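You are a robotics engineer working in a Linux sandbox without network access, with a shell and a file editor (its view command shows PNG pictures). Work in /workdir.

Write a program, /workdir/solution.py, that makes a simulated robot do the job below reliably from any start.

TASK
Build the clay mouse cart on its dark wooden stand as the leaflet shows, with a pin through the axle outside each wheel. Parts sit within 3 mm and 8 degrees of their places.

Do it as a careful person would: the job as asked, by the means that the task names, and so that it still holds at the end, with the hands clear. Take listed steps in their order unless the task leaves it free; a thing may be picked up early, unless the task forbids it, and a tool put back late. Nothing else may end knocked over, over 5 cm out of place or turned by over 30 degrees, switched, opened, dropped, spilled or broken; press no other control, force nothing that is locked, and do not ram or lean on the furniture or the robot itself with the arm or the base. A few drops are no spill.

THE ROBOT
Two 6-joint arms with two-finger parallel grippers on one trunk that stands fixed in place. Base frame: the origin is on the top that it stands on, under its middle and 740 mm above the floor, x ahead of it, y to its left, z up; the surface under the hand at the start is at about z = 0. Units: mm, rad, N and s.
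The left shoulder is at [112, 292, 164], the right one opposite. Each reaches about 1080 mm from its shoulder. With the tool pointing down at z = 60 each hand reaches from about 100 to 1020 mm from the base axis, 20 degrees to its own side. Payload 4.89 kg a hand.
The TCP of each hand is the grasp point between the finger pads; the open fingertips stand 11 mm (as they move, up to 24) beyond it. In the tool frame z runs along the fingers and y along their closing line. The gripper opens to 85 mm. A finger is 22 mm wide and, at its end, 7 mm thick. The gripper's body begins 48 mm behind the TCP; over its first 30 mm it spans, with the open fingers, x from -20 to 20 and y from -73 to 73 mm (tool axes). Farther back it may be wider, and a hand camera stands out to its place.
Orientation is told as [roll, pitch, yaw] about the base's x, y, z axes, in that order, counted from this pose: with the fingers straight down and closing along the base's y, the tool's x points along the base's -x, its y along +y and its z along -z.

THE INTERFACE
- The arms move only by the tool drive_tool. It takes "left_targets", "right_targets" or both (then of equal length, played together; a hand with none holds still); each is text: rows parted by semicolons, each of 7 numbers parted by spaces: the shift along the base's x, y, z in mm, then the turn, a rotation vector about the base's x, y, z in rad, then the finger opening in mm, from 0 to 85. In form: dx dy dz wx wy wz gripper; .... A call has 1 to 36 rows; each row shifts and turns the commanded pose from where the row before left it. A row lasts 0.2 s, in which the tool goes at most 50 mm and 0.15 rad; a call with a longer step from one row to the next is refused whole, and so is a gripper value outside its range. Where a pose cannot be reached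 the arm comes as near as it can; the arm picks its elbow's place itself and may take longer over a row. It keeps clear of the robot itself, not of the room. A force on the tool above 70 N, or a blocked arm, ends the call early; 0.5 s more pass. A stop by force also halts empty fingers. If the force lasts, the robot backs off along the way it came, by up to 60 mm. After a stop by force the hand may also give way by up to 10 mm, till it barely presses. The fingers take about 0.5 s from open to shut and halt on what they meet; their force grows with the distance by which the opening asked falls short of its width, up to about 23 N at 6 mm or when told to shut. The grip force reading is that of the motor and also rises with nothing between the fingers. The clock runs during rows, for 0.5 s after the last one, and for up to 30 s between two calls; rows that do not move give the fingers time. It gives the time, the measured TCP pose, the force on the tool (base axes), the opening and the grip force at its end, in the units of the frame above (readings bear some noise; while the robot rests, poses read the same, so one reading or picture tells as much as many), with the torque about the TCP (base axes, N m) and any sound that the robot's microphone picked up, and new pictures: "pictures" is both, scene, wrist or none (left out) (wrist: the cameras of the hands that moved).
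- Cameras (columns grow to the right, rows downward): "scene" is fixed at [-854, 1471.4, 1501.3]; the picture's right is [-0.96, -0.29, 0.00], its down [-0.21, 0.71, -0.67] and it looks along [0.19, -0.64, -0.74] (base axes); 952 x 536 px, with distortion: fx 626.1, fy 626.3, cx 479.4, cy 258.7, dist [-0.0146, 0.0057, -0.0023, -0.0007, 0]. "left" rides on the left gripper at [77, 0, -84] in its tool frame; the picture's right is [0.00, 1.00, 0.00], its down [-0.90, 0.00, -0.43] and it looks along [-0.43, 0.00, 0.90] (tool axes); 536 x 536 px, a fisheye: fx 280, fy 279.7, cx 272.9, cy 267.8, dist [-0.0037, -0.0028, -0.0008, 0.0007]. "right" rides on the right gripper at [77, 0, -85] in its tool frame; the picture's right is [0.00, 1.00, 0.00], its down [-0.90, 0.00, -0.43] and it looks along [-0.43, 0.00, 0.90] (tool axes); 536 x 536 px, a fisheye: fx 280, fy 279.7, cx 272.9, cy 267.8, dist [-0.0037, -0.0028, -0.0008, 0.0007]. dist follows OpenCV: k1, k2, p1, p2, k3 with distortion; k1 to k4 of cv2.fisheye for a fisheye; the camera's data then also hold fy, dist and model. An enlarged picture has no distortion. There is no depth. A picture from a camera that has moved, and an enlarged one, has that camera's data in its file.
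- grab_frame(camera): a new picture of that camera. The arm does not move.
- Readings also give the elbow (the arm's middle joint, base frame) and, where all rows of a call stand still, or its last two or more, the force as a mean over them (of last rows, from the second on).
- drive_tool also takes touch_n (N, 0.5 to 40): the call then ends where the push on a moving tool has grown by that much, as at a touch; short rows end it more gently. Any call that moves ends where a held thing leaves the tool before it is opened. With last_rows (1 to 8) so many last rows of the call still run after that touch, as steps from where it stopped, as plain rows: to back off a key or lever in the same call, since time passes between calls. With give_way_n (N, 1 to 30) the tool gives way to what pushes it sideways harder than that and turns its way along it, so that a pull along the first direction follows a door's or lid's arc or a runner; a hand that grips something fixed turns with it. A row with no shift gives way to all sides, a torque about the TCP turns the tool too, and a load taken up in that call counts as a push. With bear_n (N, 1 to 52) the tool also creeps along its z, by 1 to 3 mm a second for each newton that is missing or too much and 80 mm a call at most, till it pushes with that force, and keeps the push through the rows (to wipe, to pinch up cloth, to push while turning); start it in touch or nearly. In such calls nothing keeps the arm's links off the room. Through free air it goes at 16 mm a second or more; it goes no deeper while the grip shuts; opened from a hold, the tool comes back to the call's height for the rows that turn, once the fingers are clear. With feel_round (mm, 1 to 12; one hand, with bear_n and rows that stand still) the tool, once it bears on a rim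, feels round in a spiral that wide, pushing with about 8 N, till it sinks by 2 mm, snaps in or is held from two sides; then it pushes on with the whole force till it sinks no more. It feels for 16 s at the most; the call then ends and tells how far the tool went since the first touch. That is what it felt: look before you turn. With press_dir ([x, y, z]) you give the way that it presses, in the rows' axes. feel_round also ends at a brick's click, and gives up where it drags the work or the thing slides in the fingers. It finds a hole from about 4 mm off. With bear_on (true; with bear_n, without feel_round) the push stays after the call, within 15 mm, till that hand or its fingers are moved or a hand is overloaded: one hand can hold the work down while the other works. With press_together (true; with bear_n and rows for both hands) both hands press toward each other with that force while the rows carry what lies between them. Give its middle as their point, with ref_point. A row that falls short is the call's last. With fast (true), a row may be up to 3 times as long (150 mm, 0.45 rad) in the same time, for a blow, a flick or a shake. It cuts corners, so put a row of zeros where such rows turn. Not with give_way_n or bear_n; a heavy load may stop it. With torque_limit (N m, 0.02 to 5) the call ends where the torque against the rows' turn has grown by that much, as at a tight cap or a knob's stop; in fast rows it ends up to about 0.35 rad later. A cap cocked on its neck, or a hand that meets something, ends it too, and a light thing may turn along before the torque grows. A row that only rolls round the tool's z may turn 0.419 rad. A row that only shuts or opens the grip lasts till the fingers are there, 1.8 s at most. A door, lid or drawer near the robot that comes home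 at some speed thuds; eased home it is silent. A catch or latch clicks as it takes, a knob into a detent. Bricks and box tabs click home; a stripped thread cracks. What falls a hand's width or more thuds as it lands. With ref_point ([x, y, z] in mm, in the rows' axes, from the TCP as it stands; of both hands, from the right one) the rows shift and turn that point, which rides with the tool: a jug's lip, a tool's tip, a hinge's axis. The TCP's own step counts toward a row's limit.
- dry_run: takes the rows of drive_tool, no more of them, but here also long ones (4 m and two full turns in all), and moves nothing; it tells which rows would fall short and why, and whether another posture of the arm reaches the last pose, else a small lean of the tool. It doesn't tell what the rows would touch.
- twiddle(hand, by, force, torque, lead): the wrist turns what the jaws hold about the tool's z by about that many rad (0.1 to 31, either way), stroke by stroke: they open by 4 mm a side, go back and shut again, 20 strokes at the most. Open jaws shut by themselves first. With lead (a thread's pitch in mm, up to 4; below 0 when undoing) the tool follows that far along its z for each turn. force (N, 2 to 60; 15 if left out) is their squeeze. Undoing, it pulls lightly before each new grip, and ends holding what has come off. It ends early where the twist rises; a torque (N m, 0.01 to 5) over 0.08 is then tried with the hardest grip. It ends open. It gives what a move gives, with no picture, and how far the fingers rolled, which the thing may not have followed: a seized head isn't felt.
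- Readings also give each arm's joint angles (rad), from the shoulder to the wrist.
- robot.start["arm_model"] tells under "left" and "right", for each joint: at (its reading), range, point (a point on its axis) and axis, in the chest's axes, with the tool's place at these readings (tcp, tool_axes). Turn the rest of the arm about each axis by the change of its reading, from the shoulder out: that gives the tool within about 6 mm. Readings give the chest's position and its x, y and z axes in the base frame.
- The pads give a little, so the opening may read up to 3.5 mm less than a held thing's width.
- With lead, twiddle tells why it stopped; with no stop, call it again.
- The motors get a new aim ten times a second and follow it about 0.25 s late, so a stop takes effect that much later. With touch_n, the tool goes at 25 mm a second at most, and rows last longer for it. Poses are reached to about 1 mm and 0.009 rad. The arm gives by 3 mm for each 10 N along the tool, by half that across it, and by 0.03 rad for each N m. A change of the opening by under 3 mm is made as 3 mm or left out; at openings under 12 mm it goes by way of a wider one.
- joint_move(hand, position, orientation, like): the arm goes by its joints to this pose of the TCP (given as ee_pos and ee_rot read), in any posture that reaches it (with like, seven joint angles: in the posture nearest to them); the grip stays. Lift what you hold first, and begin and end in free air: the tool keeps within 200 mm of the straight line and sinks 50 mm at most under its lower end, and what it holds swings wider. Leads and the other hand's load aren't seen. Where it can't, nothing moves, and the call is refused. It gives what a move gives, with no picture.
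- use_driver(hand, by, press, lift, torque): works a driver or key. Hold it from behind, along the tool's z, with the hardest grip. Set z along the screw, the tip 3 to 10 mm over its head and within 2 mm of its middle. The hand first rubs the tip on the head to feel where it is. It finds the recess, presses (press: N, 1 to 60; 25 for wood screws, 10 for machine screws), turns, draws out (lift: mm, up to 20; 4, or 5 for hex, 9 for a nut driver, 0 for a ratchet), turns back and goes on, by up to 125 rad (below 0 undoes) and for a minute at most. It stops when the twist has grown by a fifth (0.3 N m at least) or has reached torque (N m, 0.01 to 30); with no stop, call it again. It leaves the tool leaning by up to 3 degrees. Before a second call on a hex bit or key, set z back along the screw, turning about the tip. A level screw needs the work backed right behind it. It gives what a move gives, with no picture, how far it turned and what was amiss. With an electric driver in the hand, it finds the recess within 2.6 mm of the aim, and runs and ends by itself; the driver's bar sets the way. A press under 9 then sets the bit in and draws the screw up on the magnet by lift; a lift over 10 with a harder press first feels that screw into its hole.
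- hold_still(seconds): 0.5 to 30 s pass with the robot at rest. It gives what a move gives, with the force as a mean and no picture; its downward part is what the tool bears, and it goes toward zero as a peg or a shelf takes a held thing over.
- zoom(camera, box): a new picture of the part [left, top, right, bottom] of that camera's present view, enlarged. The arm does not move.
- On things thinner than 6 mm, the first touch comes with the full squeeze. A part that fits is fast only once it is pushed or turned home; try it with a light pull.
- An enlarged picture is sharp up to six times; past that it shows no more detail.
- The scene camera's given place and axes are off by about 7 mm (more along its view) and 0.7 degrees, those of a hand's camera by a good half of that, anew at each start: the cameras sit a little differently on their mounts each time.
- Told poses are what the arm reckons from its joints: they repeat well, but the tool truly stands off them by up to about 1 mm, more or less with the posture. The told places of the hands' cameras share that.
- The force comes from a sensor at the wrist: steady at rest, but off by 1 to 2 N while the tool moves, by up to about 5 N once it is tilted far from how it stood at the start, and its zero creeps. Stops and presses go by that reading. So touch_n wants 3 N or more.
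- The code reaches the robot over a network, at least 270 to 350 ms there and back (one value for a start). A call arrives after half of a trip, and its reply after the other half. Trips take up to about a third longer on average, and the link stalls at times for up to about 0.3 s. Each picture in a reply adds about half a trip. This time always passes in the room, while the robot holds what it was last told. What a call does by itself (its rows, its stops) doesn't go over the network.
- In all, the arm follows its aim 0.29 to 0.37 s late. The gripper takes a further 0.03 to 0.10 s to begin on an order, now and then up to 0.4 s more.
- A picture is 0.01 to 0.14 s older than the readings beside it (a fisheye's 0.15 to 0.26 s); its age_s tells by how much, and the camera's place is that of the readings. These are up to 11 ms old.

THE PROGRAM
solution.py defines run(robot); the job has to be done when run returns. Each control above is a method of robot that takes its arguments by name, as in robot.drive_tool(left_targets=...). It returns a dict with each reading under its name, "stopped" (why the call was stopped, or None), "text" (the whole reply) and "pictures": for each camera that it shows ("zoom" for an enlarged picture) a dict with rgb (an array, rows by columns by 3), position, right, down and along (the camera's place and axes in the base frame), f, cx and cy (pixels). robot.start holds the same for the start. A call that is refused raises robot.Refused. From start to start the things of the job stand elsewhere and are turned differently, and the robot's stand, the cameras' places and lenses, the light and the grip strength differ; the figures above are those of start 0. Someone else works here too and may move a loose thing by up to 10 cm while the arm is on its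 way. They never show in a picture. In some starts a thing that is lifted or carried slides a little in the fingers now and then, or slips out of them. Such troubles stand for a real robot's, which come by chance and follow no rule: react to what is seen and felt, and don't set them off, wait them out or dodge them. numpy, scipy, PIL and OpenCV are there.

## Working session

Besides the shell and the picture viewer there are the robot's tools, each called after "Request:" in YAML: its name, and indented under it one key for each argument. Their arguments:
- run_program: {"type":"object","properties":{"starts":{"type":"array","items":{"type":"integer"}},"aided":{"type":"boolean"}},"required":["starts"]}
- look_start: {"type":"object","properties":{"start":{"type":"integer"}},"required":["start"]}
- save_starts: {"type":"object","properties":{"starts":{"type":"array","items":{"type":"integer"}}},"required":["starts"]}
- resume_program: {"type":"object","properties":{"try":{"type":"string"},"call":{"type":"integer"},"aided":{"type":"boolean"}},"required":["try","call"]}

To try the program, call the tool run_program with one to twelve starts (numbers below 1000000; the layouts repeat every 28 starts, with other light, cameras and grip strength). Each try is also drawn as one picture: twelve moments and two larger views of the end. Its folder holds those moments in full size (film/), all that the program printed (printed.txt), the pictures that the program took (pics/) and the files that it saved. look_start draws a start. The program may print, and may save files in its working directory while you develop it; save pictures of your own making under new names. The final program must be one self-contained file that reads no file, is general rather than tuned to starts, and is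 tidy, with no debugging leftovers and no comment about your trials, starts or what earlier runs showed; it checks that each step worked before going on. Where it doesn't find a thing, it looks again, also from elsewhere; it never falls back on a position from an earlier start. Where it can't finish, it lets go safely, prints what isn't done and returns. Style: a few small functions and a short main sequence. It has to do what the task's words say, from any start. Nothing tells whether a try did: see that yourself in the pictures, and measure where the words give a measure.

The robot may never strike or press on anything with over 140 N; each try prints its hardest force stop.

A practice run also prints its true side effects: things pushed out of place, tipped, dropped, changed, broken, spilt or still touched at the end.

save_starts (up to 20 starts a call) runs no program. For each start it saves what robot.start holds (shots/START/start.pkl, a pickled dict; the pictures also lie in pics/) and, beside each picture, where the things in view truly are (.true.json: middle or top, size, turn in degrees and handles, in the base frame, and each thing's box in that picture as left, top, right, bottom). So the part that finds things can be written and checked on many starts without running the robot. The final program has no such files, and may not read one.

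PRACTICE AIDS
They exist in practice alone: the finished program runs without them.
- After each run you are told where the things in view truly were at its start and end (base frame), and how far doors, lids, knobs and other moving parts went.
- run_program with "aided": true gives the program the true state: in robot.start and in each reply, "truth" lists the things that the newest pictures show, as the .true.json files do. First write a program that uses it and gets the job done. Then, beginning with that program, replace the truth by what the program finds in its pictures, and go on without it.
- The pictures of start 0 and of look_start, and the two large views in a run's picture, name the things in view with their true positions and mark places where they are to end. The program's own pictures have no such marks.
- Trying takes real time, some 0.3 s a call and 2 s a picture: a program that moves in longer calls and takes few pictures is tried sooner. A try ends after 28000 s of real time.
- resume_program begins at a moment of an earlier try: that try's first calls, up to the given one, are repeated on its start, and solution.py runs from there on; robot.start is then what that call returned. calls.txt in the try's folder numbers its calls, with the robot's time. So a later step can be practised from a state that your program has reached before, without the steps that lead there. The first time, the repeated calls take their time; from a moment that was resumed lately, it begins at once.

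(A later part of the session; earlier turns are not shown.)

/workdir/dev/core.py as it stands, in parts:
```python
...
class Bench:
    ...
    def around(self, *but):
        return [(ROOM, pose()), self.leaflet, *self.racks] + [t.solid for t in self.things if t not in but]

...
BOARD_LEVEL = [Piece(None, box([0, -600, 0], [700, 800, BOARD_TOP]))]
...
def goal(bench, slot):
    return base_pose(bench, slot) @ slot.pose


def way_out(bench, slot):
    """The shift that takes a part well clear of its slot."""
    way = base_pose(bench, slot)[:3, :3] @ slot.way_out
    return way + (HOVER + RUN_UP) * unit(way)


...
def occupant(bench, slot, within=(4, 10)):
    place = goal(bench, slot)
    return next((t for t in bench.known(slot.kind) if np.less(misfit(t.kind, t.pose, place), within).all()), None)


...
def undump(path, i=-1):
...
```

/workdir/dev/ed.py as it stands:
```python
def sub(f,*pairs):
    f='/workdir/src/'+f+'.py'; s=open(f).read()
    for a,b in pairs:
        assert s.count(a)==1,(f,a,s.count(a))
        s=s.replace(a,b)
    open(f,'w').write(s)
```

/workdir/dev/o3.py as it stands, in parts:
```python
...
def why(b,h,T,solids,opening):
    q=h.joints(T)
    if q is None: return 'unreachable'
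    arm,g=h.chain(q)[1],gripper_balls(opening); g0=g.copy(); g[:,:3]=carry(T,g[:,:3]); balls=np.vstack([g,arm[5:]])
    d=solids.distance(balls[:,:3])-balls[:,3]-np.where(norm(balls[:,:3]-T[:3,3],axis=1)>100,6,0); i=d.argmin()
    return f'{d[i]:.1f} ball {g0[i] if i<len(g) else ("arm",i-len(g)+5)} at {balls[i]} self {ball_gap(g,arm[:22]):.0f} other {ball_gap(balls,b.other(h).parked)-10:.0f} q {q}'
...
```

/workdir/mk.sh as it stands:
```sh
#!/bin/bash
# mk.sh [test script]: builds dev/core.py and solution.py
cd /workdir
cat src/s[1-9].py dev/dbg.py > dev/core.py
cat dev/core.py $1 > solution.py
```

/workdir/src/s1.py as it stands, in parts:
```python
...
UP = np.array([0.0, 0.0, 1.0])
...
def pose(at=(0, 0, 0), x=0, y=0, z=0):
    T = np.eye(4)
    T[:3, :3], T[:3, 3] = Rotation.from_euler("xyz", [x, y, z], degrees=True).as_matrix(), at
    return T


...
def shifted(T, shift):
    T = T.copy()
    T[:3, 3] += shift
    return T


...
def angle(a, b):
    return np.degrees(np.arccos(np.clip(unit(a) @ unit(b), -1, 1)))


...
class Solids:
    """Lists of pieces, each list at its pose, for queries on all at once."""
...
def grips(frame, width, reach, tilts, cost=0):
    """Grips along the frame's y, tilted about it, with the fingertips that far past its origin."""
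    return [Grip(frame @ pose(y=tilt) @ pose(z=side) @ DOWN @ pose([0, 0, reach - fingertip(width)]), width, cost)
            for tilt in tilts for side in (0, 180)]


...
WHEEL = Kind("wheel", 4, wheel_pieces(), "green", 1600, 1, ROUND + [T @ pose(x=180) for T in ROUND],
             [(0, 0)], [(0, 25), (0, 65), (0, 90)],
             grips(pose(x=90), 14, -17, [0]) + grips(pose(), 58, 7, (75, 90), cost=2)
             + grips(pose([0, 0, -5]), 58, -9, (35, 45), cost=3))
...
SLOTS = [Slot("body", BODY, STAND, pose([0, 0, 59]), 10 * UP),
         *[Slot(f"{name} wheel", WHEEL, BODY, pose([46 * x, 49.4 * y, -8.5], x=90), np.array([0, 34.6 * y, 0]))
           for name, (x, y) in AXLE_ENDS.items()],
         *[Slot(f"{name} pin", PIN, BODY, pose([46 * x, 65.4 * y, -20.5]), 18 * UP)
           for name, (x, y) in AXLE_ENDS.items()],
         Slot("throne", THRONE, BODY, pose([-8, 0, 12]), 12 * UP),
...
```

```bash
cd /workdir/dev; export OMP_NUM_THREADS=1 OPENBLAS_NUM_THREADS=1; cat > o15.py <<'E'
from o3 import *
core.note=lambda *a:None
b=undump('../runs/013_start71/dumps.pkl'); b.tried=[]; i=4
gone=[occupant(b,s) for s in SLOTS[i:]]; b.things=[t for t in b.things if t not in gone]
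P=goal(b,SLOTS[i]); s=Solids(b.around()+[(BOARD_LEVEL,pose())]); w=way_out(b,SLOTS[i])
for gi in (8,9):
  for tw in WHEEL.twins:
    T=P@tw@WHEEL.grips[gi].pose
    if angle(T[:3,2],-UP)<60 and T[1,2]<0:
        print(gi,T[:3,2].round(2),why(b,b.left,T,s,58)[:140]); print('        ',why(b,b.left,shifted(T,w),s,58)[:140])
E
python o15.py
```

```text
8 [ 0.42 -0.67 -0.61] unreachable
         unreachable
8 [ 0.26 -0.69 -0.68] unreachable
         unreachable
8 [ 0.07 -0.7  -0.71] unreachable
         unreachable
8 [-0.11 -0.72 -0.68] unreachable
         24.3 ball [ -7.5  -32.2   15.98   3.5 ] at [207.89 239.21  74.39   3.5 ] self -36 other 295 q [ 0.78 -0.65  2.76  1.4   1.12 -2.31]
8 [-0.28 -0.74 -0.61] -467.1 ball [260.39 403.84 208.11  42.  ] at [ 427.6   267.14 -419.07   42.  ] self 329 other 394 q [ 0.44 -0.29  2.68  1.64  0.98 -1.92]
         -218.8 ball [ 460.35  336.59 -314.83   24.  ] at [ 425.32  829.17 -188.8    24.  ] self 412 other 389 q [ 0.64 -0.32  2.67  1.53  1.13 -2.08
9 [ 0.42 -0.67 -0.61] unreachable
         unreachable
9 [ 0.26 -0.69 -0.68] unreachable
         unreachable
9 [ 0.07 -0.7  -0.71] unreachable
         unreachable
9 [-0.11 -0.72 -0.68] unreachable
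         26.5 ball ('arm', np.int64(15)) at [-17.42 132.48 502.32  60.  ] self 251 other 274 q [ 0.78 -0.65  2.76  1.4   1.12  0.83]
9 [-0.28 -0.74 -0.61] -410.1 ball [-295.86   21.04  651.97    3.5 ] at [ -76.97  -76.   -499.39    3.5 ] self 639 other 394 q [ 0.44 -0.29  2.68  1.64  0.98  1.22
         71.3 ball ('arm', np.int64(5)) at [142.11 309.09 164.    52.  ] self 321 other 389 q [ 0.64 -0.32  2.67  1.53  1.13  1.06]
```

```bash
cd /workdir; python - <<'E'
import sys; sys.path.insert(0,'dev')
from ed import sub
sub('s5',("product(kind.rests, range(0, 360, 45)):","product(kind.rests, [0] if kind is WHEEL else range(0, 360, 45)):"))
E
sed -i 's/h.chain(q)\[1\],gripper_balls(opening);/h.chain(q)[1],gripper_balls(opening).copy();/' dev/o3.py; ./mk.sh; cd dev; export OMP_NUM_THREADS=1 OPENBLAS_NUM_THREADS=1; (timeout 400 python t4.py wheel 12 1 > /tmp/w1.txt 2>&1 &) ; timeout 400 python t4.py wheel 12 2 > /tmp/w2.txt 2>&1; sleep 30; cat /tmp/w1.txt; echo; cat /tmp/w2.txt
```

```text
[-148.   28.    7.] z0 (0, 0) front right wheel mount6 6s
[  68. -280.   19.] z12 (0, 0) front right wheel mount8 2s
[-58.  -0.  23.] z15.5 (0, 0) front right wheel - - FAIL 30s
[-128.   57.    7.] z0 (0, 0) front right wheel - mount6 7s
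[   1. -191.   19.] z12 (0, 0) front right wheel aside6 aside6 aside6 aside6 aside6 68s
[131.  -9.   7.] z0 (0, 0) front right wheel - shove80 aside6 aside6 aside6 37s
[  16. -284.   19.] z12 (0, 0) front right wheel mount8 2s
[-84. 488.   7.] z0 (0, 0) front right wheel mount8 1s
[-70.  15.  23.] z15.5 (0, 0) front right wheel - - FAIL 39s
[  87. -461.    7.] z0 (0, 0) front right wheel mount8 1s
[-96. 311.  19.] z12 (0, 0) 
[ 70. 350.  19.] z12 (0, 0) front right wheel aside6 aside6 aside6 aside6 aside6 63s
[ 22. 306.  19.] z12 (0, 0) front right wheel mount8 1s
[  93. -241.   19.] z12 (0, 0) front right wheel mount7 2s
[ -96. -260.   19.] z12 (0, 0) front right wheel mount7 2s
[  7. 257.  19.] z12 (0, 0) front right wheel mount8 1s
[ -74. -267.   19.] z12 (0, 0) front right wheel mount8 1s
[ -48. -229.   19.] z12 (0, 0) front right wheel mount8 2s
[-73.  34.  23.] z15.5 (0, 0) front right wheel - shove40 mount7 20s
[  -8. -232.   19.] z12 (0, 0) front right wheel mount8 2s
[ -18. -361.    7.] z0 (0, 0) front right wheel aside6 aside6 aside6 aside6 aside6 66s
[-21. 259.  19.] z12 (0, 0) front right wheel mount8 1s
[  27. -294.   19.] z12 (0, 0) front right wheel mount8 2s
```

Request:
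run_program:
  starts: [85,101,102,106,89,93,97,99,111,107,110,86]

```text
start 85: the program ran to its end; ended at 1087 s after 513 calls; force stops 0; side effects: none; picture: runs/017_start85/film.png
truly, at the start (base frame, mm): wooden cart stand middle [311.0, 149.0, 35.0], turned -88.0 degrees; cart body middle [276.0, 496.0, 48.0], turned -148.0 degrees; green wheel middle [349.0, 312.0, 41.0], turned -177.0 degrees; yellow pin middle [435.0, 366.0, 42.0], turned -87.0 degrees; green wheel middle [359.0, 8.0, 42.0], turned -98.0 degrees; yellow pin middle [448.0, 10.0, 42.0], turned -90.0 degrees; green wheel middle [244.0, 307.0, 41.0], turned -177.0 degrees; yellow pin middle [438.0, 311.0, 42.0], turned -87.0 degrees; green wheel middle [254.0, 5.0, 41.0], turned -180.0 degrees; yellow pin middle [448.0, -45.0, 42.0], turned -90.0 degrees; red throne middle [202.0, -154.0, 38.0], turned -149.0 degrees; orange parasol middle [336.0, -56.0, 36.0], turned -19.0 degrees; leaflet middle [614.0, 200.0, 133.0], turned -95.0 degrees; parasol board middle [338.0, -65.0, 17.0], turned -90.0 degrees; steel finger bowl middle [638.0, 820.0, 20.0], turned 90.0 degrees; cloth middle [326.0, 752.0, 26.0], its own corners [[323.0, 753.0, 1.0], [283.0, 845.0, 10.0], [275.0, 702.0, 16.0], [271.0, 649.0, 1.0]], 20% lying open
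truly, at the end (base frame, mm): wooden cart stand middle [311.0, 149.0, 35.0], turned -88.0 degrees; cart body middle [299.0, 148.0, 80.0], turned -88.0 degrees; green wheel middle [356.0, 201.0, 52.0], turned 2.0 degrees; yellow pin middle [264.0, 213.0, 69.0], turned -53.0 degrees; green wheel middle [360.0, 101.0, 52.0], turned 2.0 degrees; yellow pin middle [360.0, 85.0, 69.0], turned -40.0 degrees; green wheel middle [264.0, 196.0, 52.0], turned 2.0 degrees; yellow pin middle [357.0, 216.0, 69.0], turned 129.0 degrees; green wheel middle [268.0, 97.0, 52.0], turned -178.0 degrees; yellow pin middle [269.0, 82.0, 69.0], turned 76.0 degrees; red throne middle [320.0, 149.0, 100.0], turned -88.0 degrees; orange parasol middle [371.0, 154.0, 137.0], turned -53.0 degrees; cloth middle [326.0, 752.0, 26.0], its own corners [[323.0, 753.0, 1.0], [283.0, 845.0, 10.0], [275.0, 702.0, 16.0], [271.0, 649.0, 1.0]], 20% lying open; leaflet middle [515.0, -594.0, 513.0], turned -180.0 degrees; parasol board middle [338.0, -65.0, 17.0], turned -90.0 degrees; cart body board middle [323.0, 421.0, 16.0], turned -87.0 degrees

start 101: the program ran to its end; ended at 1024 s after 468 calls; force stops 0; side effects: none; picture: runs/017_start101/film.png
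truly, at the start (base frame, mm): wooden cart stand middle [344.0, 147.0, 35.0], turned -93.0 degrees; cart body middle [323.0, 440.0, 48.0], turned -76.0 degrees; green wheel middle [364.0, 311.0, 41.0], turned -176.0 degrees; yellow pin middle [449.0, 367.0, 42.0], turned -86.0 degrees; green wheel middle [352.0, 6.0, 41.0], turned 180.0 degrees; yellow pin middle [440.0, 11.0, 42.0], turned -90.0 degrees; green wheel middle [259.0, 303.0, 41.0], turned -176.0 degrees; yellow pin middle [452.0, 312.0, 42.0], turned -86.0 degrees; green wheel middle [247.0, 6.0, 41.0], turned 180.0 degrees; yellow pin middle [440.0, -44.0, 42.0], turned -90.0 degrees; red throne middle [278.0, -121.0, 38.0], turned -65.0 degrees; orange parasol middle [387.0, -53.0, 58.0], turned 41.0 degrees; parasol board middle [330.0, -64.0, 17.0], turned -90.0 degrees; leaflet middle [608.0, 186.0, 133.0], turned -92.0 degrees; cloth middle [326.0, 752.0, 26.0], its own corners [[323.0, 753.0, 1.0], [283.0, 845.0, 10.0], [275.0, 702.0, 16.0], [271.0, 649.0, 1.0]], 20% lying open; steel finger bowl middle [638.0, 820.0, 20.0], turned 90.0 degrees
truly, at the end (base frame, mm): wooden cart stand middle [344.0, 147.0, 35.0], turned -93.0 degrees; cart body middle [330.0, 147.0, 80.0], turned -91.0 degrees; green wheel middle [390.0, 196.0, 52.0], turned -1.0 degrees; yellow pin middle [298.0, 214.0, 69.0], turned 90.0 degrees; green wheel middle [388.0, 96.0, 52.0], turned -3.0 degrees; yellow pin middle [387.0, 80.0, 69.0], turned -16.0 degrees; green wheel middle [298.0, 197.0, 52.0], turned -1.0 degrees; yellow pin middle [392.0, 211.0, 69.0], turned -43.0 degrees; green wheel middle [296.0, 97.0, 52.0], turned -1.0 degrees; yellow pin middle [297.0, 83.0, 69.0], turned -47.0 degrees; red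 throne middle [351.0, 147.0, 100.0], turned -91.0 degrees; orange parasol middle [400.0, 147.0, 137.0], turned 145.0 degrees; cloth middle [326.0, 752.0, 26.0], its own corners [[323.0, 753.0, 1.0], [283.0, 845.0, 10.0], [275.0, 702.0, 16.0], [271.0, 649.0, 1.0]], 20% lying open; leaflet middle [515.0, -594.0, 513.0], turned -180.0 degrees; parasol board middle [330.0, -64.0, 17.0], turned -90.0 degrees; cart body board middle [335.0, 419.0, 16.0], turned -86.0 degrees

start 102: the program ran to its end; ended at 1169 s after 609 calls; force stops 0; side effects: none; picture: runs/017_start102/film.png
truly, at the start (base frame, mm): wooden cart stand middle [318.0, 167.0, 35.0], turned -83.0 degrees; cart body middle [338.0, 483.0, 48.0], turned -170.0 degrees; green wheel middle [359.0, 315.0, 41.0], turned -180.0 degrees; yellow pin middle [448.0, 365.0, 42.0], turned -90.0 degrees; green wheel middle [360.0, 8.0, 42.0], turned 4.0 degrees; yellow pin middle [451.0, 18.0, 42.0], turned -87.0 degrees; green wheel middle [254.0, 315.0, 41.0], turned -180.0 degrees; yellow pin middle [448.0, 310.0, 42.0], turned -90.0 degrees; green wheel middle [258.0, 2.0, 41.0], turned -177.0 degrees; yellow pin middle [454.0, -37.0, 42.0], turned -87.0 degrees; red throne middle [313.0, -95.0, 38.0], turned 173.0 degrees; orange parasol middle [353.0, -57.0, 56.0], turned 146.0 degrees; parasol board middle [345.0, -63.0, 17.0], turned -87.0 degrees; cart body board middle [338.0, 425.0, 16.0], turned -90.0 degrees; cloth middle [326.0, 752.0, 26.0], its own corners [[323.0, 753.0, 1.0], [283.0, 845.0, 10.0], [275.0, 702.0, 16.0], [271.0, 649.0, 1.0]], 20% lying open; leaflet middle [630.0, 212.0, 133.0], turned -89.0 degrees
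truly, at the end (base frame, mm): wooden cart stand middle [317.0, 167.0, 35.0], turned -83.0 degrees; cart body middle [305.0, 165.0, 80.0], turned -82.0 degrees; green wheel middle [356.0, 222.0, 52.0], turned 8.0 degrees; yellow pin middle [264.0, 226.0, 69.0], turned -96.0 degrees; green wheel middle [370.0, 124.0, 52.0], turned -172.0 degrees; yellow pin middle [371.0, 108.0, 69.0], turned -48.0 degrees; green wheel middle [265.0, 209.0, 52.0], turned -172.0 degrees; yellow pin middle [353.0, 238.0, 69.0], turned 53.0 degrees; green wheel middle [279.0, 112.0, 52.0], turned 8.0 degrees; yellow pin middle [280.0, 96.0, 69.0], turned -65.0 degrees; red throne middle [326.0, 168.0, 100.0], turned -81.0 degrees; orange parasol middle [377.0, 176.0, 137.0], turned 38.0 degrees; cloth middle [326.0, 752.0, 26.0], its own corners [[323.0, 753.0, 1.0], [283.0, 845.0, 10.0], [275.0, 702.0, 16.0], [271.0, 649.0, 1.0]], 20% lying open; leaflet middle [515.0, -594.0, 513.0], turned -180.0 degrees; parasol board middle [345.0, -63.0, 17.0], turned -87.0 degrees; cart body board middle [338.0, 425.0, 16.0], turned -90.0 degrees

start 106: the program ran to its end; ended at 969 s after 460 calls; force stops 0; side effects: none; picture: runs/017_start106/film.png
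truly, at the start (base frame, mm): wooden cart stand middle [370.0, 169.0, 35.0], turned -90.0 degrees; cart body middle [423.0, 494.0, 48.0], turned -65.0 degrees; green wheel middle [340.0, 313.0, 41.0], turned 179.0 degrees; yellow pin middle [429.0, 362.0, 42.0], turned -91.0 degrees; green wheel middle [359.0, 5.0, 41.0], turned 180.0 degrees; yellow pin middle [448.0, 10.0, 42.0], turned -90.0 degrees; green wheel middle [235.0, 314.0, 41.0], turned 179.0 degrees; yellow pin middle [429.0, 307.0, 42.0], turned -91.0 degrees; green wheel middle [254.0, 5.0, 41.0], turned -180.0 degrees; yellow pin middle [448.0, -45.0, 42.0], turned -90.0 degrees; red throne middle [472.0, -156.0, 38.0], turned 81.0 degrees; orange parasol middle [300.0, -37.0, 58.0], turned -15.0 degrees; cart body board middle [320.0, 424.0, 16.0], turned -91.0 degrees; leaflet middle [607.0, 119.0, 133.0], turned -94.0 degrees; parasol board middle [338.0, -65.0, 17.0], turned -90.0 degrees; cloth middle [326.0, 752.0, 26.0], its own corners [[323.0, 753.0, 1.0], [283.0, 845.0, 10.0], [275.0, 702.0, 16.0], [271.0, 649.0, 1.0]], 20% lying open
truly, at the end (base frame, mm): wooden cart stand middle [370.0, 169.0, 35.0], turned -90.0 degrees; cart body middle [356.0, 169.0, 80.0], turned -91.0 degrees; green wheel middle [416.0, 217.0, 52.0], turned -1.0 degrees; yellow pin middle [326.0, 235.0, 69.0], turned 40.0 degrees; green wheel middle [414.0, 119.0, 52.0], turned -1.0 degrees; yellow pin middle [413.0, 102.0, 69.0], turned 123.0 degrees; green wheel middle [324.0, 219.0, 52.0], turned -1.0 degrees; yellow pin middle [418.0, 233.0, 69.0], turned 102.0 degrees; green wheel middle [322.0, 120.0, 52.0], turned -1.0 degrees; yellow pin middle [323.0, 104.0, 69.0], turned 135.0 degrees; red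 throne middle [377.0, 169.0, 100.0], turned -91.0 degrees; orange parasol middle [429.0, 166.0, 137.0], turned -76.0 degrees; cloth middle [326.0, 752.0, 26.0], its own corners [[323.0, 753.0, 1.0], [283.0, 845.0, 10.0], [275.0, 702.0, 16.0], [271.0, 649.0, 1.0]], 20% lying open; leaflet middle [515.0, -594.0, 513.0], turned -180.0 degrees; parasol board middle [338.0, -65.0, 17.0], turned -90.0 degrees; cart body board middle [320.0, 424.0, 16.0], turned -91.0 degrees

start 89: the program ran to its end; ended at 1015 s after 485 calls; force stops 0; side effects: none; picture: runs/017_start89/film.png
truly, at the start (base frame, mm): wooden cart stand middle [368.0, 157.0, 35.0], turned -87.0 degrees; cart body middle [321.0, 493.0, 48.0], turned 93.0 degrees; green wheel middle [339.0, 302.0, 41.0], turned 178.0 degrees; yellow pin middle [429.0, 349.0, 42.0], turned -92.0 degrees; green wheel middle [359.0, 5.0, 41.0], turned -180.0 degrees; yellow pin middle [448.0, 10.0, 42.0], turned -90.0 degrees; green wheel middle [234.0, 305.0, 41.0], turned 178.0 degrees; yellow pin middle [427.0, 294.0, 42.0], turned -92.0 degrees; green wheel middle [254.0, 5.0, 41.0], turned -180.0 degrees; yellow pin middle [448.0, -45.0, 42.0], turned -90.0 degrees; red throne middle [298.0, -119.0, 38.0], turned 163.0 degrees; orange parasol middle [490.0, -78.0, 55.0], turned -2.0 degrees; leaflet middle [609.0, 142.0, 133.0], turned -90.0 degrees; cart body board middle [321.0, 413.0, 16.0], turned -92.0 degrees; parasol board middle [338.0, -65.0, 17.0], turned -90.0 degrees; cloth middle [326.0, 752.0, 26.0], its own corners [[322.0, 753.0, 1.0], [282.0, 845.0, 10.0], [275.0, 703.0, 16.0], [270.0, 649.0, 1.0]], 20% lying open
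truly, at the end (base frame, mm): wooden cart stand middle [368.0, 157.0, 35.0], turned -87.0 degrees; cart body middle [355.0, 156.0, 80.0], turned -88.0 degrees; green wheel middle [412.0, 207.0, 52.0], turned 2.0 degrees; yellow pin middle [320.0, 220.0, 69.0], turned -109.0 degrees; green wheel middle [416.0, 110.0, 52.0], turned -178.0 degrees; yellow pin middle [418.0, 93.0, 69.0], turned -32.0 degrees; green wheel middle [320.0, 205.0, 52.0], turned 2.0 degrees; yellow pin middle [412.0, 224.0, 69.0], turned 107.0 degrees; green wheel middle [324.0, 104.0, 52.0], turned -178.0 degrees; yellow pin middle [324.0, 90.0, 69.0], turned -71.0 degrees; red throne middle [376.0, 157.0, 100.0], turned -88.0 degrees; orange parasol middle [430.0, 157.0, 137.0], turned -37.0 degrees; cloth middle [326.0, 752.0, 26.0], its own corners [[322.0, 753.0, 1.0], [282.0, 845.0, 10.0], [275.0, 703.0, 16.0], [270.0, 649.0, 1.0]], 20% lying open; leaflet middle [515.0, -594.0, 513.0], turned -180.0 degrees; parasol board middle [338.0, -65.0, 17.0], turned -90.0 degrees; cart body board middle [321.0, 412.0, 16.0], turned -92.0 degrees

start 93: the program ran to its end; ended at 1057 s after 512 calls; force stops 0; side effects: none; picture: runs/017_start93/film.png
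truly, at the start (base frame, mm): wooden cart stand middle [317.0, 159.0, 35.0], turned -81.0 degrees; cart body middle [297.0, 437.0, 48.0], turned -5.0 degrees; green wheel middle [359.0, 315.0, 41.0], turned 180.0 degrees; yellow pin middle [448.0, 365.0, 42.0], turned -90.0 degrees; green wheel middle [360.0, 4.0, 41.0], turned 180.0 degrees; yellow pin middle [448.0, 8.0, 42.0], turned -90.0 degrees; green wheel middle [254.0, 315.0, 41.0], turned 180.0 degrees; yellow pin middle [448.0, 310.0, 42.0], turned -90.0 degrees; green wheel middle [255.0, 4.0, 41.0], turned 180.0 degrees; yellow pin middle [448.0, -47.0, 42.0], turned -90.0 degrees; red throne middle [295.0, -125.0, 38.0], turned -110.0 degrees; orange parasol middle [454.0, -79.0, 28.0], turned -92.0 degrees; leaflet middle [599.0, 119.0, 133.0], turned -91.0 degrees; parasol board middle [338.0, -66.0, 17.0], turned -90.0 degrees; cart body board middle [338.0, 425.0, 16.0], turned -90.0 degrees; cloth middle [326.0, 752.0, 26.0], its own corners [[323.0, 753.0, 1.0], [283.0, 845.0, 10.0], [275.0, 702.0, 16.0], [271.0, 649.0, 1.0]], 20% lying open
truly, at the end (base frame, mm): wooden cart stand middle [317.0, 158.0, 35.0], turned -81.0 degrees; cart body middle [305.0, 156.0, 80.0], turned -82.0 degrees; green wheel middle [356.0, 215.0, 52.0], turned 8.0 degrees; yellow pin middle [262.0, 216.0, 69.0], turned -78.0 degrees; green wheel middle [371.0, 115.0, 52.0], turned -172.0 degrees; yellow pin middle [372.0, 100.0, 69.0], turned -51.0 degrees; green wheel middle [265.0, 200.0, 52.0], turned 8.0 degrees; yellow pin middle [355.0, 230.0, 69.0], turned -82.0 degrees; green wheel middle [280.0, 102.0, 52.0], turned 9.0 degrees; yellow pin middle [281.0, 86.0, 69.0], turned 38.0 degrees; red throne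 middle [326.0, 159.0, 100.0], turned -81.0 degrees; orange parasol middle [379.0, 165.0, 137.0], turned -47.0 degrees; cloth middle [326.0, 752.0, 26.0], its own corners [[323.0, 753.0, 1.0], [283.0, 845.0, 10.0], [275.0, 702.0, 16.0], [271.0, 649.0, 1.0]], 20% lying open; leaflet middle [515.0, -594.0, 513.0], turned -180.0 degrees; parasol board middle [338.0, -66.0, 17.0], turned -90.0 degrees; cart body board middle [338.0, 425.0, 16.0], turned -90.0 degrees

start 97: the program ran to its end; ended at 941 s after 458 calls; force stops 0; side effects: none; picture: runs/017_start97/film.png
truly, at the start (base frame, mm): wooden cart stand middle [301.0, 167.0, 35.0], turned -93.0 degrees; cart body middle [310.0, 505.0, 48.0], turned 122.0 degrees; green wheel middle [360.0, 319.0, 41.0], turned -179.0 degrees; yellow pin middle [449.0, 370.0, 42.0], turned -89.0 degrees; green wheel middle [359.0, 5.0, 41.0], turned -180.0 degrees; yellow pin middle [448.0, 10.0, 42.0], turned -90.0 degrees; green wheel middle [255.0, 318.0, 41.0], turned -179.0 degrees; yellow pin middle [449.0, 315.0, 42.0], turned -89.0 degrees; green wheel middle [254.0, 5.0, 41.0], turned -180.0 degrees; yellow pin middle [448.0, -45.0, 42.0], turned -90.0 degrees; red throne middle [203.0, -96.0, 38.0], turned 165.0 degrees; orange parasol middle [505.0, -73.0, 45.0], turned 136.0 degrees; leaflet middle [614.0, 137.0, 133.0], turned -95.0 degrees; parasol board middle [338.0, -65.0, 17.0], turned -90.0 degrees; cloth middle [326.0, 752.0, 26.0], its own corners [[323.0, 753.0, 1.0], [283.0, 845.0, 10.0], [275.0, 702.0, 16.0], [271.0, 649.0, 1.0]], 20% lying open; cart body board middle [338.0, 429.0, 16.0], turned -89.0 degrees
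truly, at the end (base frame, mm): wooden cart stand middle [301.0, 166.0, 35.0], turned -93.0 degrees; cart body middle [288.0, 167.0, 80.0], turned -92.0 degrees; green wheel middle [348.0, 215.0, 52.0], turned -2.0 degrees; yellow pin middle [255.0, 233.0, 69.0], turned 132.0 degrees; green wheel middle [346.0, 114.0, 52.0], turned 170.0 degrees; yellow pin middle [346.0, 100.0, 69.0], turned 145.0 degrees; green wheel middle [256.0, 217.0, 52.0], turned -1.0 degrees; yellow pin middle [347.0, 230.0, 69.0], turned 130.0 degrees; green wheel middle [254.0, 120.0, 52.0], turned 178.0 degrees; yellow pin middle [254.0, 102.0, 69.0], turned 28.0 degrees; red throne middle [309.0, 166.0, 100.0], turned -92.0 degrees; orange parasol middle [359.0, 167.0, 137.0], turned 113.0 degrees; cloth middle [326.0, 752.0, 26.0], its own corners [[323.0, 753.0, 1.0], [283.0, 845.0, 10.0], [275.0, 702.0, 16.0], [271.0, 649.0, 1.0]], 20% lying open; leaflet middle [515.0, -594.0, 513.0], turned -180.0 degrees; parasol board middle [338.0, -65.0, 17.0], turned -90.0 degrees; cart body board middle [338.0, 429.0, 16.0], turned -89.0 degrees

start 99: the program ran to its end; ended at 926 s after 449 calls; force stops 0; side effects: none; picture: runs/017_start99/film.png
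truly, at the start (base frame, mm): wooden cart stand middle [290.0, 152.0, 35.0], turned -84.0 degrees; cart body middle [391.0, 495.0, 48.0], turned 7.0 degrees; green wheel middle [312.0, 320.0, 41.0], turned -175.0 degrees; yellow pin middle [396.0, 378.0, 42.0], turned -85.0 degrees; green wheel middle [309.0, 5.0, 41.0], turned -180.0 degrees; yellow pin middle [398.0, 10.0, 42.0], turned -90.0 degrees; green wheel middle [208.0, 312.0, 41.0], turned -175.0 degrees; yellow pin middle [401.0, 323.0, 42.0], turned -85.0 degrees; green wheel middle [204.0, 5.0, 41.0], turned -180.0 degrees; yellow pin middle [398.0, -45.0, 42.0], turned -86.0 degrees; red throne middle [161.0, -93.0, 38.0], turned 18.0 degrees; orange parasol middle [427.0, -91.0, 29.0], turned -46.0 degrees; leaflet middle [556.0, 147.0, 133.0], turned -92.0 degrees; cart body board middle [282.0, 428.0, 16.0], turned -85.0 degrees; cloth middle [276.0, 752.0, 26.0], its own corners [[273.0, 753.0, 1.0], [233.0, 845.0, 10.0], [225.0, 702.0, 16.0], [221.0, 649.0, 1.0]], 20% lying open; parasol board middle [288.0, -65.0, 17.0], turned -90.0 degrees
truly, at the end (base frame, mm): wooden cart stand middle [290.0, 152.0, 35.0], turned -84.0 degrees; cart body middle [277.0, 151.0, 80.0], turned -84.0 degrees; green wheel middle [331.0, 205.0, 52.0], turned 6.0 degrees; yellow pin middle [236.0, 212.0, 69.0], turned 157.0 degrees; green wheel middle [341.0, 109.0, 52.0], turned -174.0 degrees; yellow pin middle [342.0, 92.0, 69.0], turned -69.0 degrees; green wheel middle [239.0, 196.0, 52.0], turned -174.0 degrees; yellow pin middle [328.0, 222.0, 69.0], turned -36.0 degrees; green wheel middle [250.0, 99.0, 52.0], turned 6.0 degrees; yellow pin middle [251.0, 82.0, 69.0], turned 13.0 degrees; red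 throne middle [298.0, 153.0, 100.0], turned -84.0 degrees; orange parasol middle [350.0, 159.0, 137.0], turned 144.0 degrees; cloth middle [276.0, 752.0, 26.0], its own corners [[273.0, 753.0, 1.0], [233.0, 845.0, 10.0], [225.0, 702.0, 16.0], [221.0, 649.0, 1.0]], 20% lying open; leaflet middle [465.0, -594.0, 513.0], turned -180.0 degrees; parasol board middle [288.0, -65.0, 17.0], turned -90.0 degrees; cart body board middle [282.0, 428.0, 16.0], turned -85.0 degrees

start 111: the program ran to its end; ended at 928 s after 459 calls; force stops 0; side effects: none; picture: runs/017_start111/film.png
truly, at the start (base frame, mm): wooden cart stand middle [344.0, 114.0, 35.0], turned -96.0 degrees; cart body middle [274.0, 399.0, 48.0], turned -107.0 degrees; green wheel middle [386.0, 266.0, 41.0], turned 179.0 degrees; yellow pin middle [476.0, 314.0, 42.0], turned -91.0 degrees; green wheel middle [409.0, -45.0, 41.0], turned -180.0 degrees; yellow pin middle [498.0, -40.0, 42.0], turned -90.0 degrees; green wheel middle [281.0, 268.0, 41.0], turned 179.0 degrees; yellow pin middle [475.0, 259.0, 42.0], turned -91.0 degrees; green wheel middle [304.0, -45.0, 41.0], turned -180.0 degrees; yellow pin middle [498.0, -95.0, 42.0], turned -75.0 degrees; red throne middle [293.0, -109.0, 38.0], turned 168.0 degrees; orange parasol middle [469.0, -159.0, 42.0], turned -35.0 degrees; leaflet middle [663.0, 119.0, 133.0], turned -84.0 degrees; parasol board middle [388.0, -115.0, 17.0], turned -90.0 degrees; cloth middle [376.0, 702.0, 26.0], its own corners [[373.0, 703.0, 1.0], [333.0, 795.0, 10.0], [325.0, 652.0, 16.0], [321.0, 599.0, 1.0]], 20% lying open; cart body board middle [367.0, 376.0, 16.0], turned -91.0 degrees
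truly, at the end (base frame, mm): wooden cart stand middle [344.0, 114.0, 35.0], turned -96.0 degrees; cart body middle [331.0, 116.0, 80.0], turned -96.0 degrees; green wheel middle [395.0, 159.0, 52.0], turned -6.0 degrees; yellow pin middle [304.0, 185.0, 69.0], turned 121.0 degrees; green wheel middle [385.0, 60.0, 52.0], turned 174.0 degrees; yellow pin middle [383.0, 45.0, 69.0], turned -38.0 degrees; green wheel middle [304.0, 170.0, 52.0], turned -6.0 degrees; yellow pin middle [398.0, 175.0, 69.0], turned 97.0 degrees; green wheel middle [293.0, 70.0, 52.0], turned 174.0 degrees; yellow pin middle [291.0, 54.0, 69.0], turned 105.0 degrees; red throne middle [352.0, 113.0, 100.0], turned -96.0 degrees; orange parasol middle [401.0, 109.0, 137.0], turned 112.0 degrees; cloth middle [376.0, 702.0, 26.0], its own corners [[373.0, 703.0, 1.0], [333.0, 795.0, 10.0], [325.0, 652.0, 16.0], [321.0, 599.0, 1.0]], 20% lying open; parasol board middle [388.0, -115.0, 17.0], turned -90.0 degrees; cart body board middle [367.0, 376.0, 16.0], turned -91.0 degrees; leaflet middle [565.0, -644.0, 513.0], turned -180.0 degrees

start 107: the program ran to its end; ended at 1055 s after 505 calls; force stops 0; side effects: none; picture: runs/017_start107/film.png
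truly, at the start (base frame, mm): wooden cart stand middle [429.0, 117.0, 35.0], turned -93.0 degrees; cart body middle [310.0, 418.0, 48.0], turned 150.0 degrees; green wheel middle [412.0, 264.0, 41.0], turned -180.0 degrees; yellow pin middle [501.0, 314.0, 42.0], turned -90.0 degrees; green wheel middle [409.0, -45.0, 41.0], turned -180.0 degrees; yellow pin middle [498.0, -40.0, 42.0], turned -90.0 degrees; green wheel middle [307.0, 264.0, 41.0], turned -180.0 degrees; yellow pin middle [501.0, 259.0, 42.0], turned -90.0 degrees; green wheel middle [304.0, -45.0, 41.0], turned -180.0 degrees; yellow pin middle [498.0, -95.0, 42.0], turned -90.0 degrees; red throne middle [302.0, -98.0, 38.0], turned 106.0 degrees; orange parasol middle [330.0, -155.0, 58.0], turned 121.0 degrees; leaflet middle [657.0, 98.0, 133.0], turned -90.0 degrees; parasol board middle [388.0, -115.0, 17.0], turned -90.0 degrees; cloth middle [376.0, 702.0, 26.0], its own corners [[373.0, 703.0, 1.0], [333.0, 795.0, 10.0], [325.0, 652.0, 16.0], [321.0, 599.0, 1.0]], 20% lying open; cart body board middle [391.0, 374.0, 16.0], turned -90.0 degrees
truly, at the end (base frame, mm): wooden cart stand middle [429.0, 117.0, 35.0], turned -93.0 degrees; cart body middle [415.0, 117.0, 80.0], turned -92.0 degrees; green wheel middle [476.0, 164.0, 52.0], turned -1.0 degrees; yellow pin middle [386.0, 183.0, 69.0], turned 103.0 degrees; green wheel middle [473.0, 67.0, 52.0], turned 178.0 degrees; yellow pin middle [472.0, 50.0, 69.0], turned -19.0 degrees; green wheel middle [384.0, 167.0, 52.0], turned -2.0 degrees; yellow pin middle [476.0, 181.0, 69.0], turned 85.0 degrees; green wheel middle [381.0, 69.0, 52.0], turned 178.0 degrees; yellow pin middle [379.0, 53.0, 69.0], turned 55.0 degrees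; red throne middle [437.0, 116.0, 100.0], turned -92.0 degrees; orange parasol middle [486.0, 113.0, 137.0], turned -30.0 degrees; cloth middle [376.0, 702.0, 26.0], its own corners [[373.0, 703.0, 1.0], [333.0, 795.0, 10.0], [325.0, 652.0, 16.0], [321.0, 599.0, 1.0]], 20% lying open; parasol board middle [388.0, -115.0, 17.0], turned -90.0 degrees; cart body board middle [391.0, 374.0, 16.0], turned -90.0 degrees; leaflet middle [565.0, -644.0, 513.0], turned -180.0 degrees

start 110: the program ran to its end; ended at 1015 s after 493 calls; force stops 0; side effects: none; picture: runs/017_start110/film.png
truly, at the start (base frame, mm): wooden cart stand middle [333.0, 149.0, 35.0], turned -87.0 degrees; cart body middle [227.0, 462.0, 48.0], turned 25.0 degrees; green wheel middle [341.0, 313.0, 41.0], turned 177.0 degrees; yellow pin middle [433.0, 357.0, 42.0], turned -93.0 degrees; green wheel middle [362.0, 2.0, 41.0], turned 178.0 degrees; yellow pin middle [451.0, 4.0, 42.0], turned -92.0 degrees; green wheel middle [236.0, 319.0, 41.0], turned 177.0 degrees; yellow pin middle [429.0, 303.0, 42.0], turned -93.0 degrees; green wheel middle [257.0, 6.0, 41.0], turned 178.0 degrees; yellow pin middle [449.0, -51.0, 42.0], turned -92.0 degrees; red throne middle [275.0, -109.0, 38.0], turned -124.0 degrees; orange parasol middle [303.0, -52.0, 58.0], turned 30.0 degrees; leaflet middle [619.0, 206.0, 133.0], turned -93.0 degrees; cloth middle [326.0, 752.0, 26.0], its own corners [[322.0, 753.0, 1.0], [282.0, 845.0, 10.0], [275.0, 703.0, 16.0], [270.0, 649.0, 1.0]], 20% lying open; steel finger bowl middle [638.0, 820.0, 20.0], turned 90.0 degrees; parasol board middle [338.0, -67.0, 17.0], turned -92.0 degrees
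truly, at the end (base frame, mm): wooden cart stand middle [333.0, 149.0, 35.0], turned -87.0 degrees; cart body middle [319.0, 148.0, 80.0], turned -87.0 degrees; green wheel middle [376.0, 200.0, 52.0], turned 3.0 degrees; yellow pin middle [281.0, 212.0, 69.0], turned -44.0 degrees; green wheel middle [382.0, 103.0, 52.0], turned -177.0 degrees; yellow pin middle [384.0, 87.0, 69.0], turned 92.0 degrees; green wheel middle [284.0, 196.0, 52.0], turned 3.0 degrees; yellow pin middle [376.0, 218.0, 69.0], turned 123.0 degrees; green wheel middle [290.0, 98.0, 52.0], turned -177.0 degrees; yellow pin middle [292.0, 81.0, 69.0], turned -44.0 degrees; red throne middle [341.0, 150.0, 100.0], turned -87.0 degrees; orange parasol middle [389.0, 153.0, 137.0], turned 132.0 degrees; cloth middle [326.0, 752.0, 26.0], its own corners [[322.0, 753.0, 1.0], [282.0, 845.0, 10.0], [275.0, 703.0, 16.0], [270.0, 649.0, 1.0]], 20% lying open; leaflet middle [515.0, -594.0, 513.0], turned -180.0 degrees; parasol board middle [338.0, -67.0, 17.0], turned -92.0 degrees; cart body board middle [326.0, 424.0, 16.0], turned -93.0 degrees

start 86: the program ran to its end; ended at 994 s after 484 calls; force stops 0; side effects: none; picture: runs/017_start86/film.png
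truly, at the start (base frame, mm): wooden cart stand middle [340.0, 158.0, 35.0], turned -92.0 degrees; cart body middle [322.0, 453.0, 48.0], turned -20.0 degrees; green wheel middle [363.0, 307.0, 41.0], turned 178.0 degrees; yellow pin middle [453.0, 355.0, 42.0], turned -92.0 degrees; green wheel middle [338.0, 6.0, 41.0], turned 177.0 degrees; yellow pin middle [427.0, 6.0, 42.0], turned -93.0 degrees; green wheel middle [258.0, 310.0, 41.0], turned 178.0 degrees; yellow pin middle [452.0, 300.0, 42.0], turned -92.0 degrees; green wheel middle [234.0, 11.0, 41.0], turned 177.0 degrees; yellow pin middle [425.0, -49.0, 42.0], turned -93.0 degrees; red throne middle [218.0, -55.0, 38.0], turned 117.0 degrees; orange parasol middle [526.0, -112.0, 46.0], turned -7.0 degrees; leaflet middle [605.0, 164.0, 133.0], turned -90.0 degrees; parasol board middle [314.0, -63.0, 17.0], turned -93.0 degrees; cloth middle [326.0, 752.0, 26.0], its own corners [[323.0, 753.0, 1.0], [283.0, 845.0, 10.0], [275.0, 702.0, 16.0], [271.0, 649.0, 1.0]], 20% lying open; cart body board middle [345.0, 418.0, 16.0], turned -92.0 degrees
truly, at the end (base frame, mm): wooden cart stand middle [341.0, 158.0, 35.0], turned -93.0 degrees; cart body middle [327.0, 159.0, 80.0], turned -92.0 degrees; green wheel middle [388.0, 205.0, 52.0], turned -2.0 degrees; yellow pin middle [297.0, 225.0, 69.0], turned 149.0 degrees; green wheel middle [384.0, 107.0, 52.0], turned -2.0 degrees; yellow pin middle [384.0, 91.0, 69.0], turned 136.0 degrees; green wheel middle [296.0, 210.0, 52.0], turned -3.0 degrees; yellow pin middle [390.0, 222.0, 69.0], turned 135.0 degrees; green wheel middle [292.0, 111.0, 52.0], turned 178.0 degrees; yellow pin middle [293.0, 95.0, 69.0], turned 104.0 degrees; red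 throne middle [349.0, 158.0, 100.0], turned -92.0 degrees; orange parasol middle [400.0, 156.0, 137.0], turned -62.0 degrees; cloth middle [326.0, 752.0, 26.0], its own corners [[323.0, 753.0, 1.0], [283.0, 845.0, 10.0], [275.0, 702.0, 16.0], [271.0, 649.0, 1.0]], 20% lying open; leaflet middle [515.0, -594.0, 513.0], turned -180.0 degrees; cart body board middle [345.0, 418.0, 16.0], turned -92.0 degrees; parasol board middle [314.0, -63.0, 17.0], turned -93.0 degrees
```

```bash
cd /workdir; cat dev/sum.sh; dev/sum.sh 017 170
```

```text
#!/bin/bash
for d in /workdir/runs/$1_start*; do echo "== $(basename $d) $(tail -1 $d/calls.txt | cut -d' ' -f2)s: $(grep -E '^(mount|aside|SETBACK|STOPPED|END)' $d/log.txt | sed -E 's/^mount (rear|front) (left|right) (.).*/\3/; s/^mount (....).*/\1/; s/^aside (.).*/ASIDE\1/; s/^SETBACK (.*) \[.*/[\1]/' | tr '\n' ' ' | cut -c1-${2:-700})"; done
== 017_start101 1024.0s: body w w w w p p p p thro ASIDET para END [] 
== 017_start102 1168.7s: body w w w w p p p p thro para [no pin is in sight] END [] 
== 017_start106 969.0s: body w w w w p p p p thro [the body has moved] thro para END [] 
== 017_start107 1054.7s: body w w w w p p p p ASIDET thro para STOPPED stopped in row 10 (left hand): the held thing left the tool; the commanded pose is now the measured one 948.0 [the left hand
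== 017_start110 1015.0s: body w w w w p p p p ASIDET thro para END [] 
== 017_start111 927.5s: body w w w w p p p p thro para END [] 
== 017_start85 1086.7s: body ASIDET w w w w p p p p thro STOPPED stopped in row 9 (left hand): the held thing left the tool; the commanded pose is now the measured one 969.6 [the parasol did not
== 017_start86 993.8s: body w w w w p p p p thro ASIDET para END [] 
== 017_start89 1014.4s: body w w w w p p p p thro ASIDET para END [] 
== 017_start93 1056.7s: body w w w w p p p p thro ASIDET para END [] 
== 017_start97 940.4s: body w w w w p p p p thro para END [] 
== 017_start99 926.2s: body w w w w p p p p thro para END [] 
```

View /workdir/runs/017_start97/film.png

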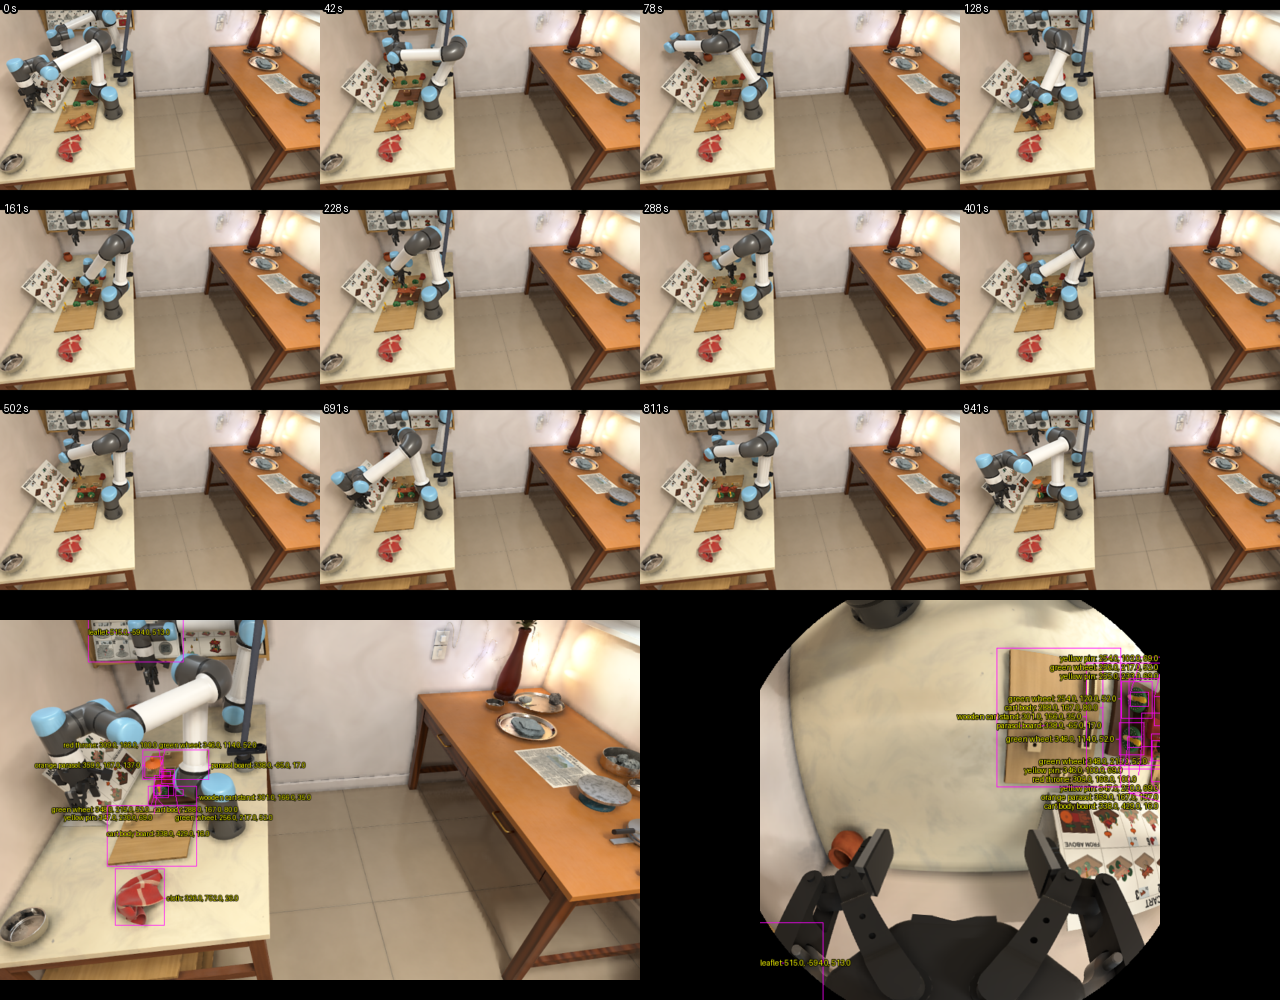

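```bash
cd /workdir; grep -nE "track wheel|^mount|^pick" runs/017_start97/log.txt | awk '/mount|pick/ || (/track wheel/ && /\[ *34[4-8]\. *[0-9]* +11[0-9]/)' | cut -c1-150 | head -70
```

```text
79:pick body left [308.6 503.3  43.2  -0.1  14.8  32.3] 56 76 113.8
87:mount body [289.9 165.8  75.3  -0.4  15.7 176.9] 76 4.7 135.4
117:pick wheel left [361.1   4.   80.3  -0.5   2.7  -0.4] 14 34 187.7
125:mount rear left wheel [343.2 114.3  93.    0.   -0.9  -3. ] 20 4.8 208.2
154:  track wheel [344.2 114.1  50.7  19.   88.8 106. ] by [-0.24  0.78 -0.36] 0.84
157:pick wheel left [254.9   4.1  80.1   0.3  -1.  179.3] 14 34 257.0
165:mount front left wheel [252.7 119.5  92.3   0.2   0.4 177.2] 20 4.8 280.7
186:  track wheel [344.5 113.7  50.5  50.3  88.  136.9] by [ 0.24 -0.44 -0.19] 0.92
192:pick wheel left [369.4 318.3  79.4  -0.3  12.3   0.1] 14 34 327.4
200:mount rear right wheel [350.9 212.7  92.9  -0.3  -0.1  -3.1] 20 4.7 347.1
230:pick wheel left [267.7 317.1  78.3  -0.6  16.9  -0.1] 14 34 392.1
238:mount front right wheel [258.5 217.3  91.7  -0.2  -0.2  -3.1] 20 5.2 410.6
274:  track wheel [344.9 113.4  50.7  81.9  87.9 169.6] by [ 1.18  0.16 -0.08] 0.86
282:pick pin left [ 447.3    9.4   79.9    1.5    0.2 -147.4] 12.6 32.6 468.4
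290:mount rear left pin [344.6  97.8 108.    0.4  -0.2  87.8] 32.6 1.4 492.6
322:  track wheel [344.9 113.9  50.4  34.6  87.9 122. ] by [ 0.    0.48 -0.28] 0.85
330:pick pin left [447.8 -45.7  80.8  -0.1  -0.2 -29.3] 12.6 32.6 550.3
338:mount front left pin [252.5 101.1 107.7   0.5   0.   87.8] 32.6 1.4 572.4
358:  track wheel [344.6 113.5  50.2  63.9  86.9 151. ] by [-0.26 -0.4  -0.18] 0.89
367:pick pin left [448.6 314.2  80.   -1.4  -0.5  50.9] 12.6 32.6 618.1
375:mount rear right pin [348.9 229.4 107.7   0.   -0.4 -92.1] 32.6 1.4 639.4
395:  track wheel [344.6 113.5  50.7  60.4  89.2 147.9] by [-0.02  0.02  0.54] 0.84
404:pick pin left [447.8 369.1  80.3  -1.9  -0.5  46.8] 12.6 32.6 686.9
412:mount front right pin [257.3 233.4 107.5  -0.3  -0.7 -92.2] 32.6 1.7 707.1
444:  track wheel [344.6 113.4  50.3   2.2  88.7  89.6] by [-0.03 -0.09 -0.42] 0.86
457:pick throne left [ 197.2 -116.4   66.4    1.     0.2  164.5] 8 28 765.1
465:mount throne [329.4 165.6 128.7   0.1  -0.6 -92.3] 28 3.9 788.4
485:  track wheel [345.  114.6  50.3  11.7  88.3  99.8] by [0.43 1.2  0.01] 0.85
499:pick parasol left [502.  -76.1  59.2 -11.9  47.7 178.2] 8 28 833.7
507:mount parasol [ 365.4  180.3  130.8    0.1  -69.7 -106.8] 20 3.6 875.5
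543:  track wheel [345.8 114.   50.1 -29.9  89.3  58.5] by [ 0.75 -0.64 -0.23] 0.88
```

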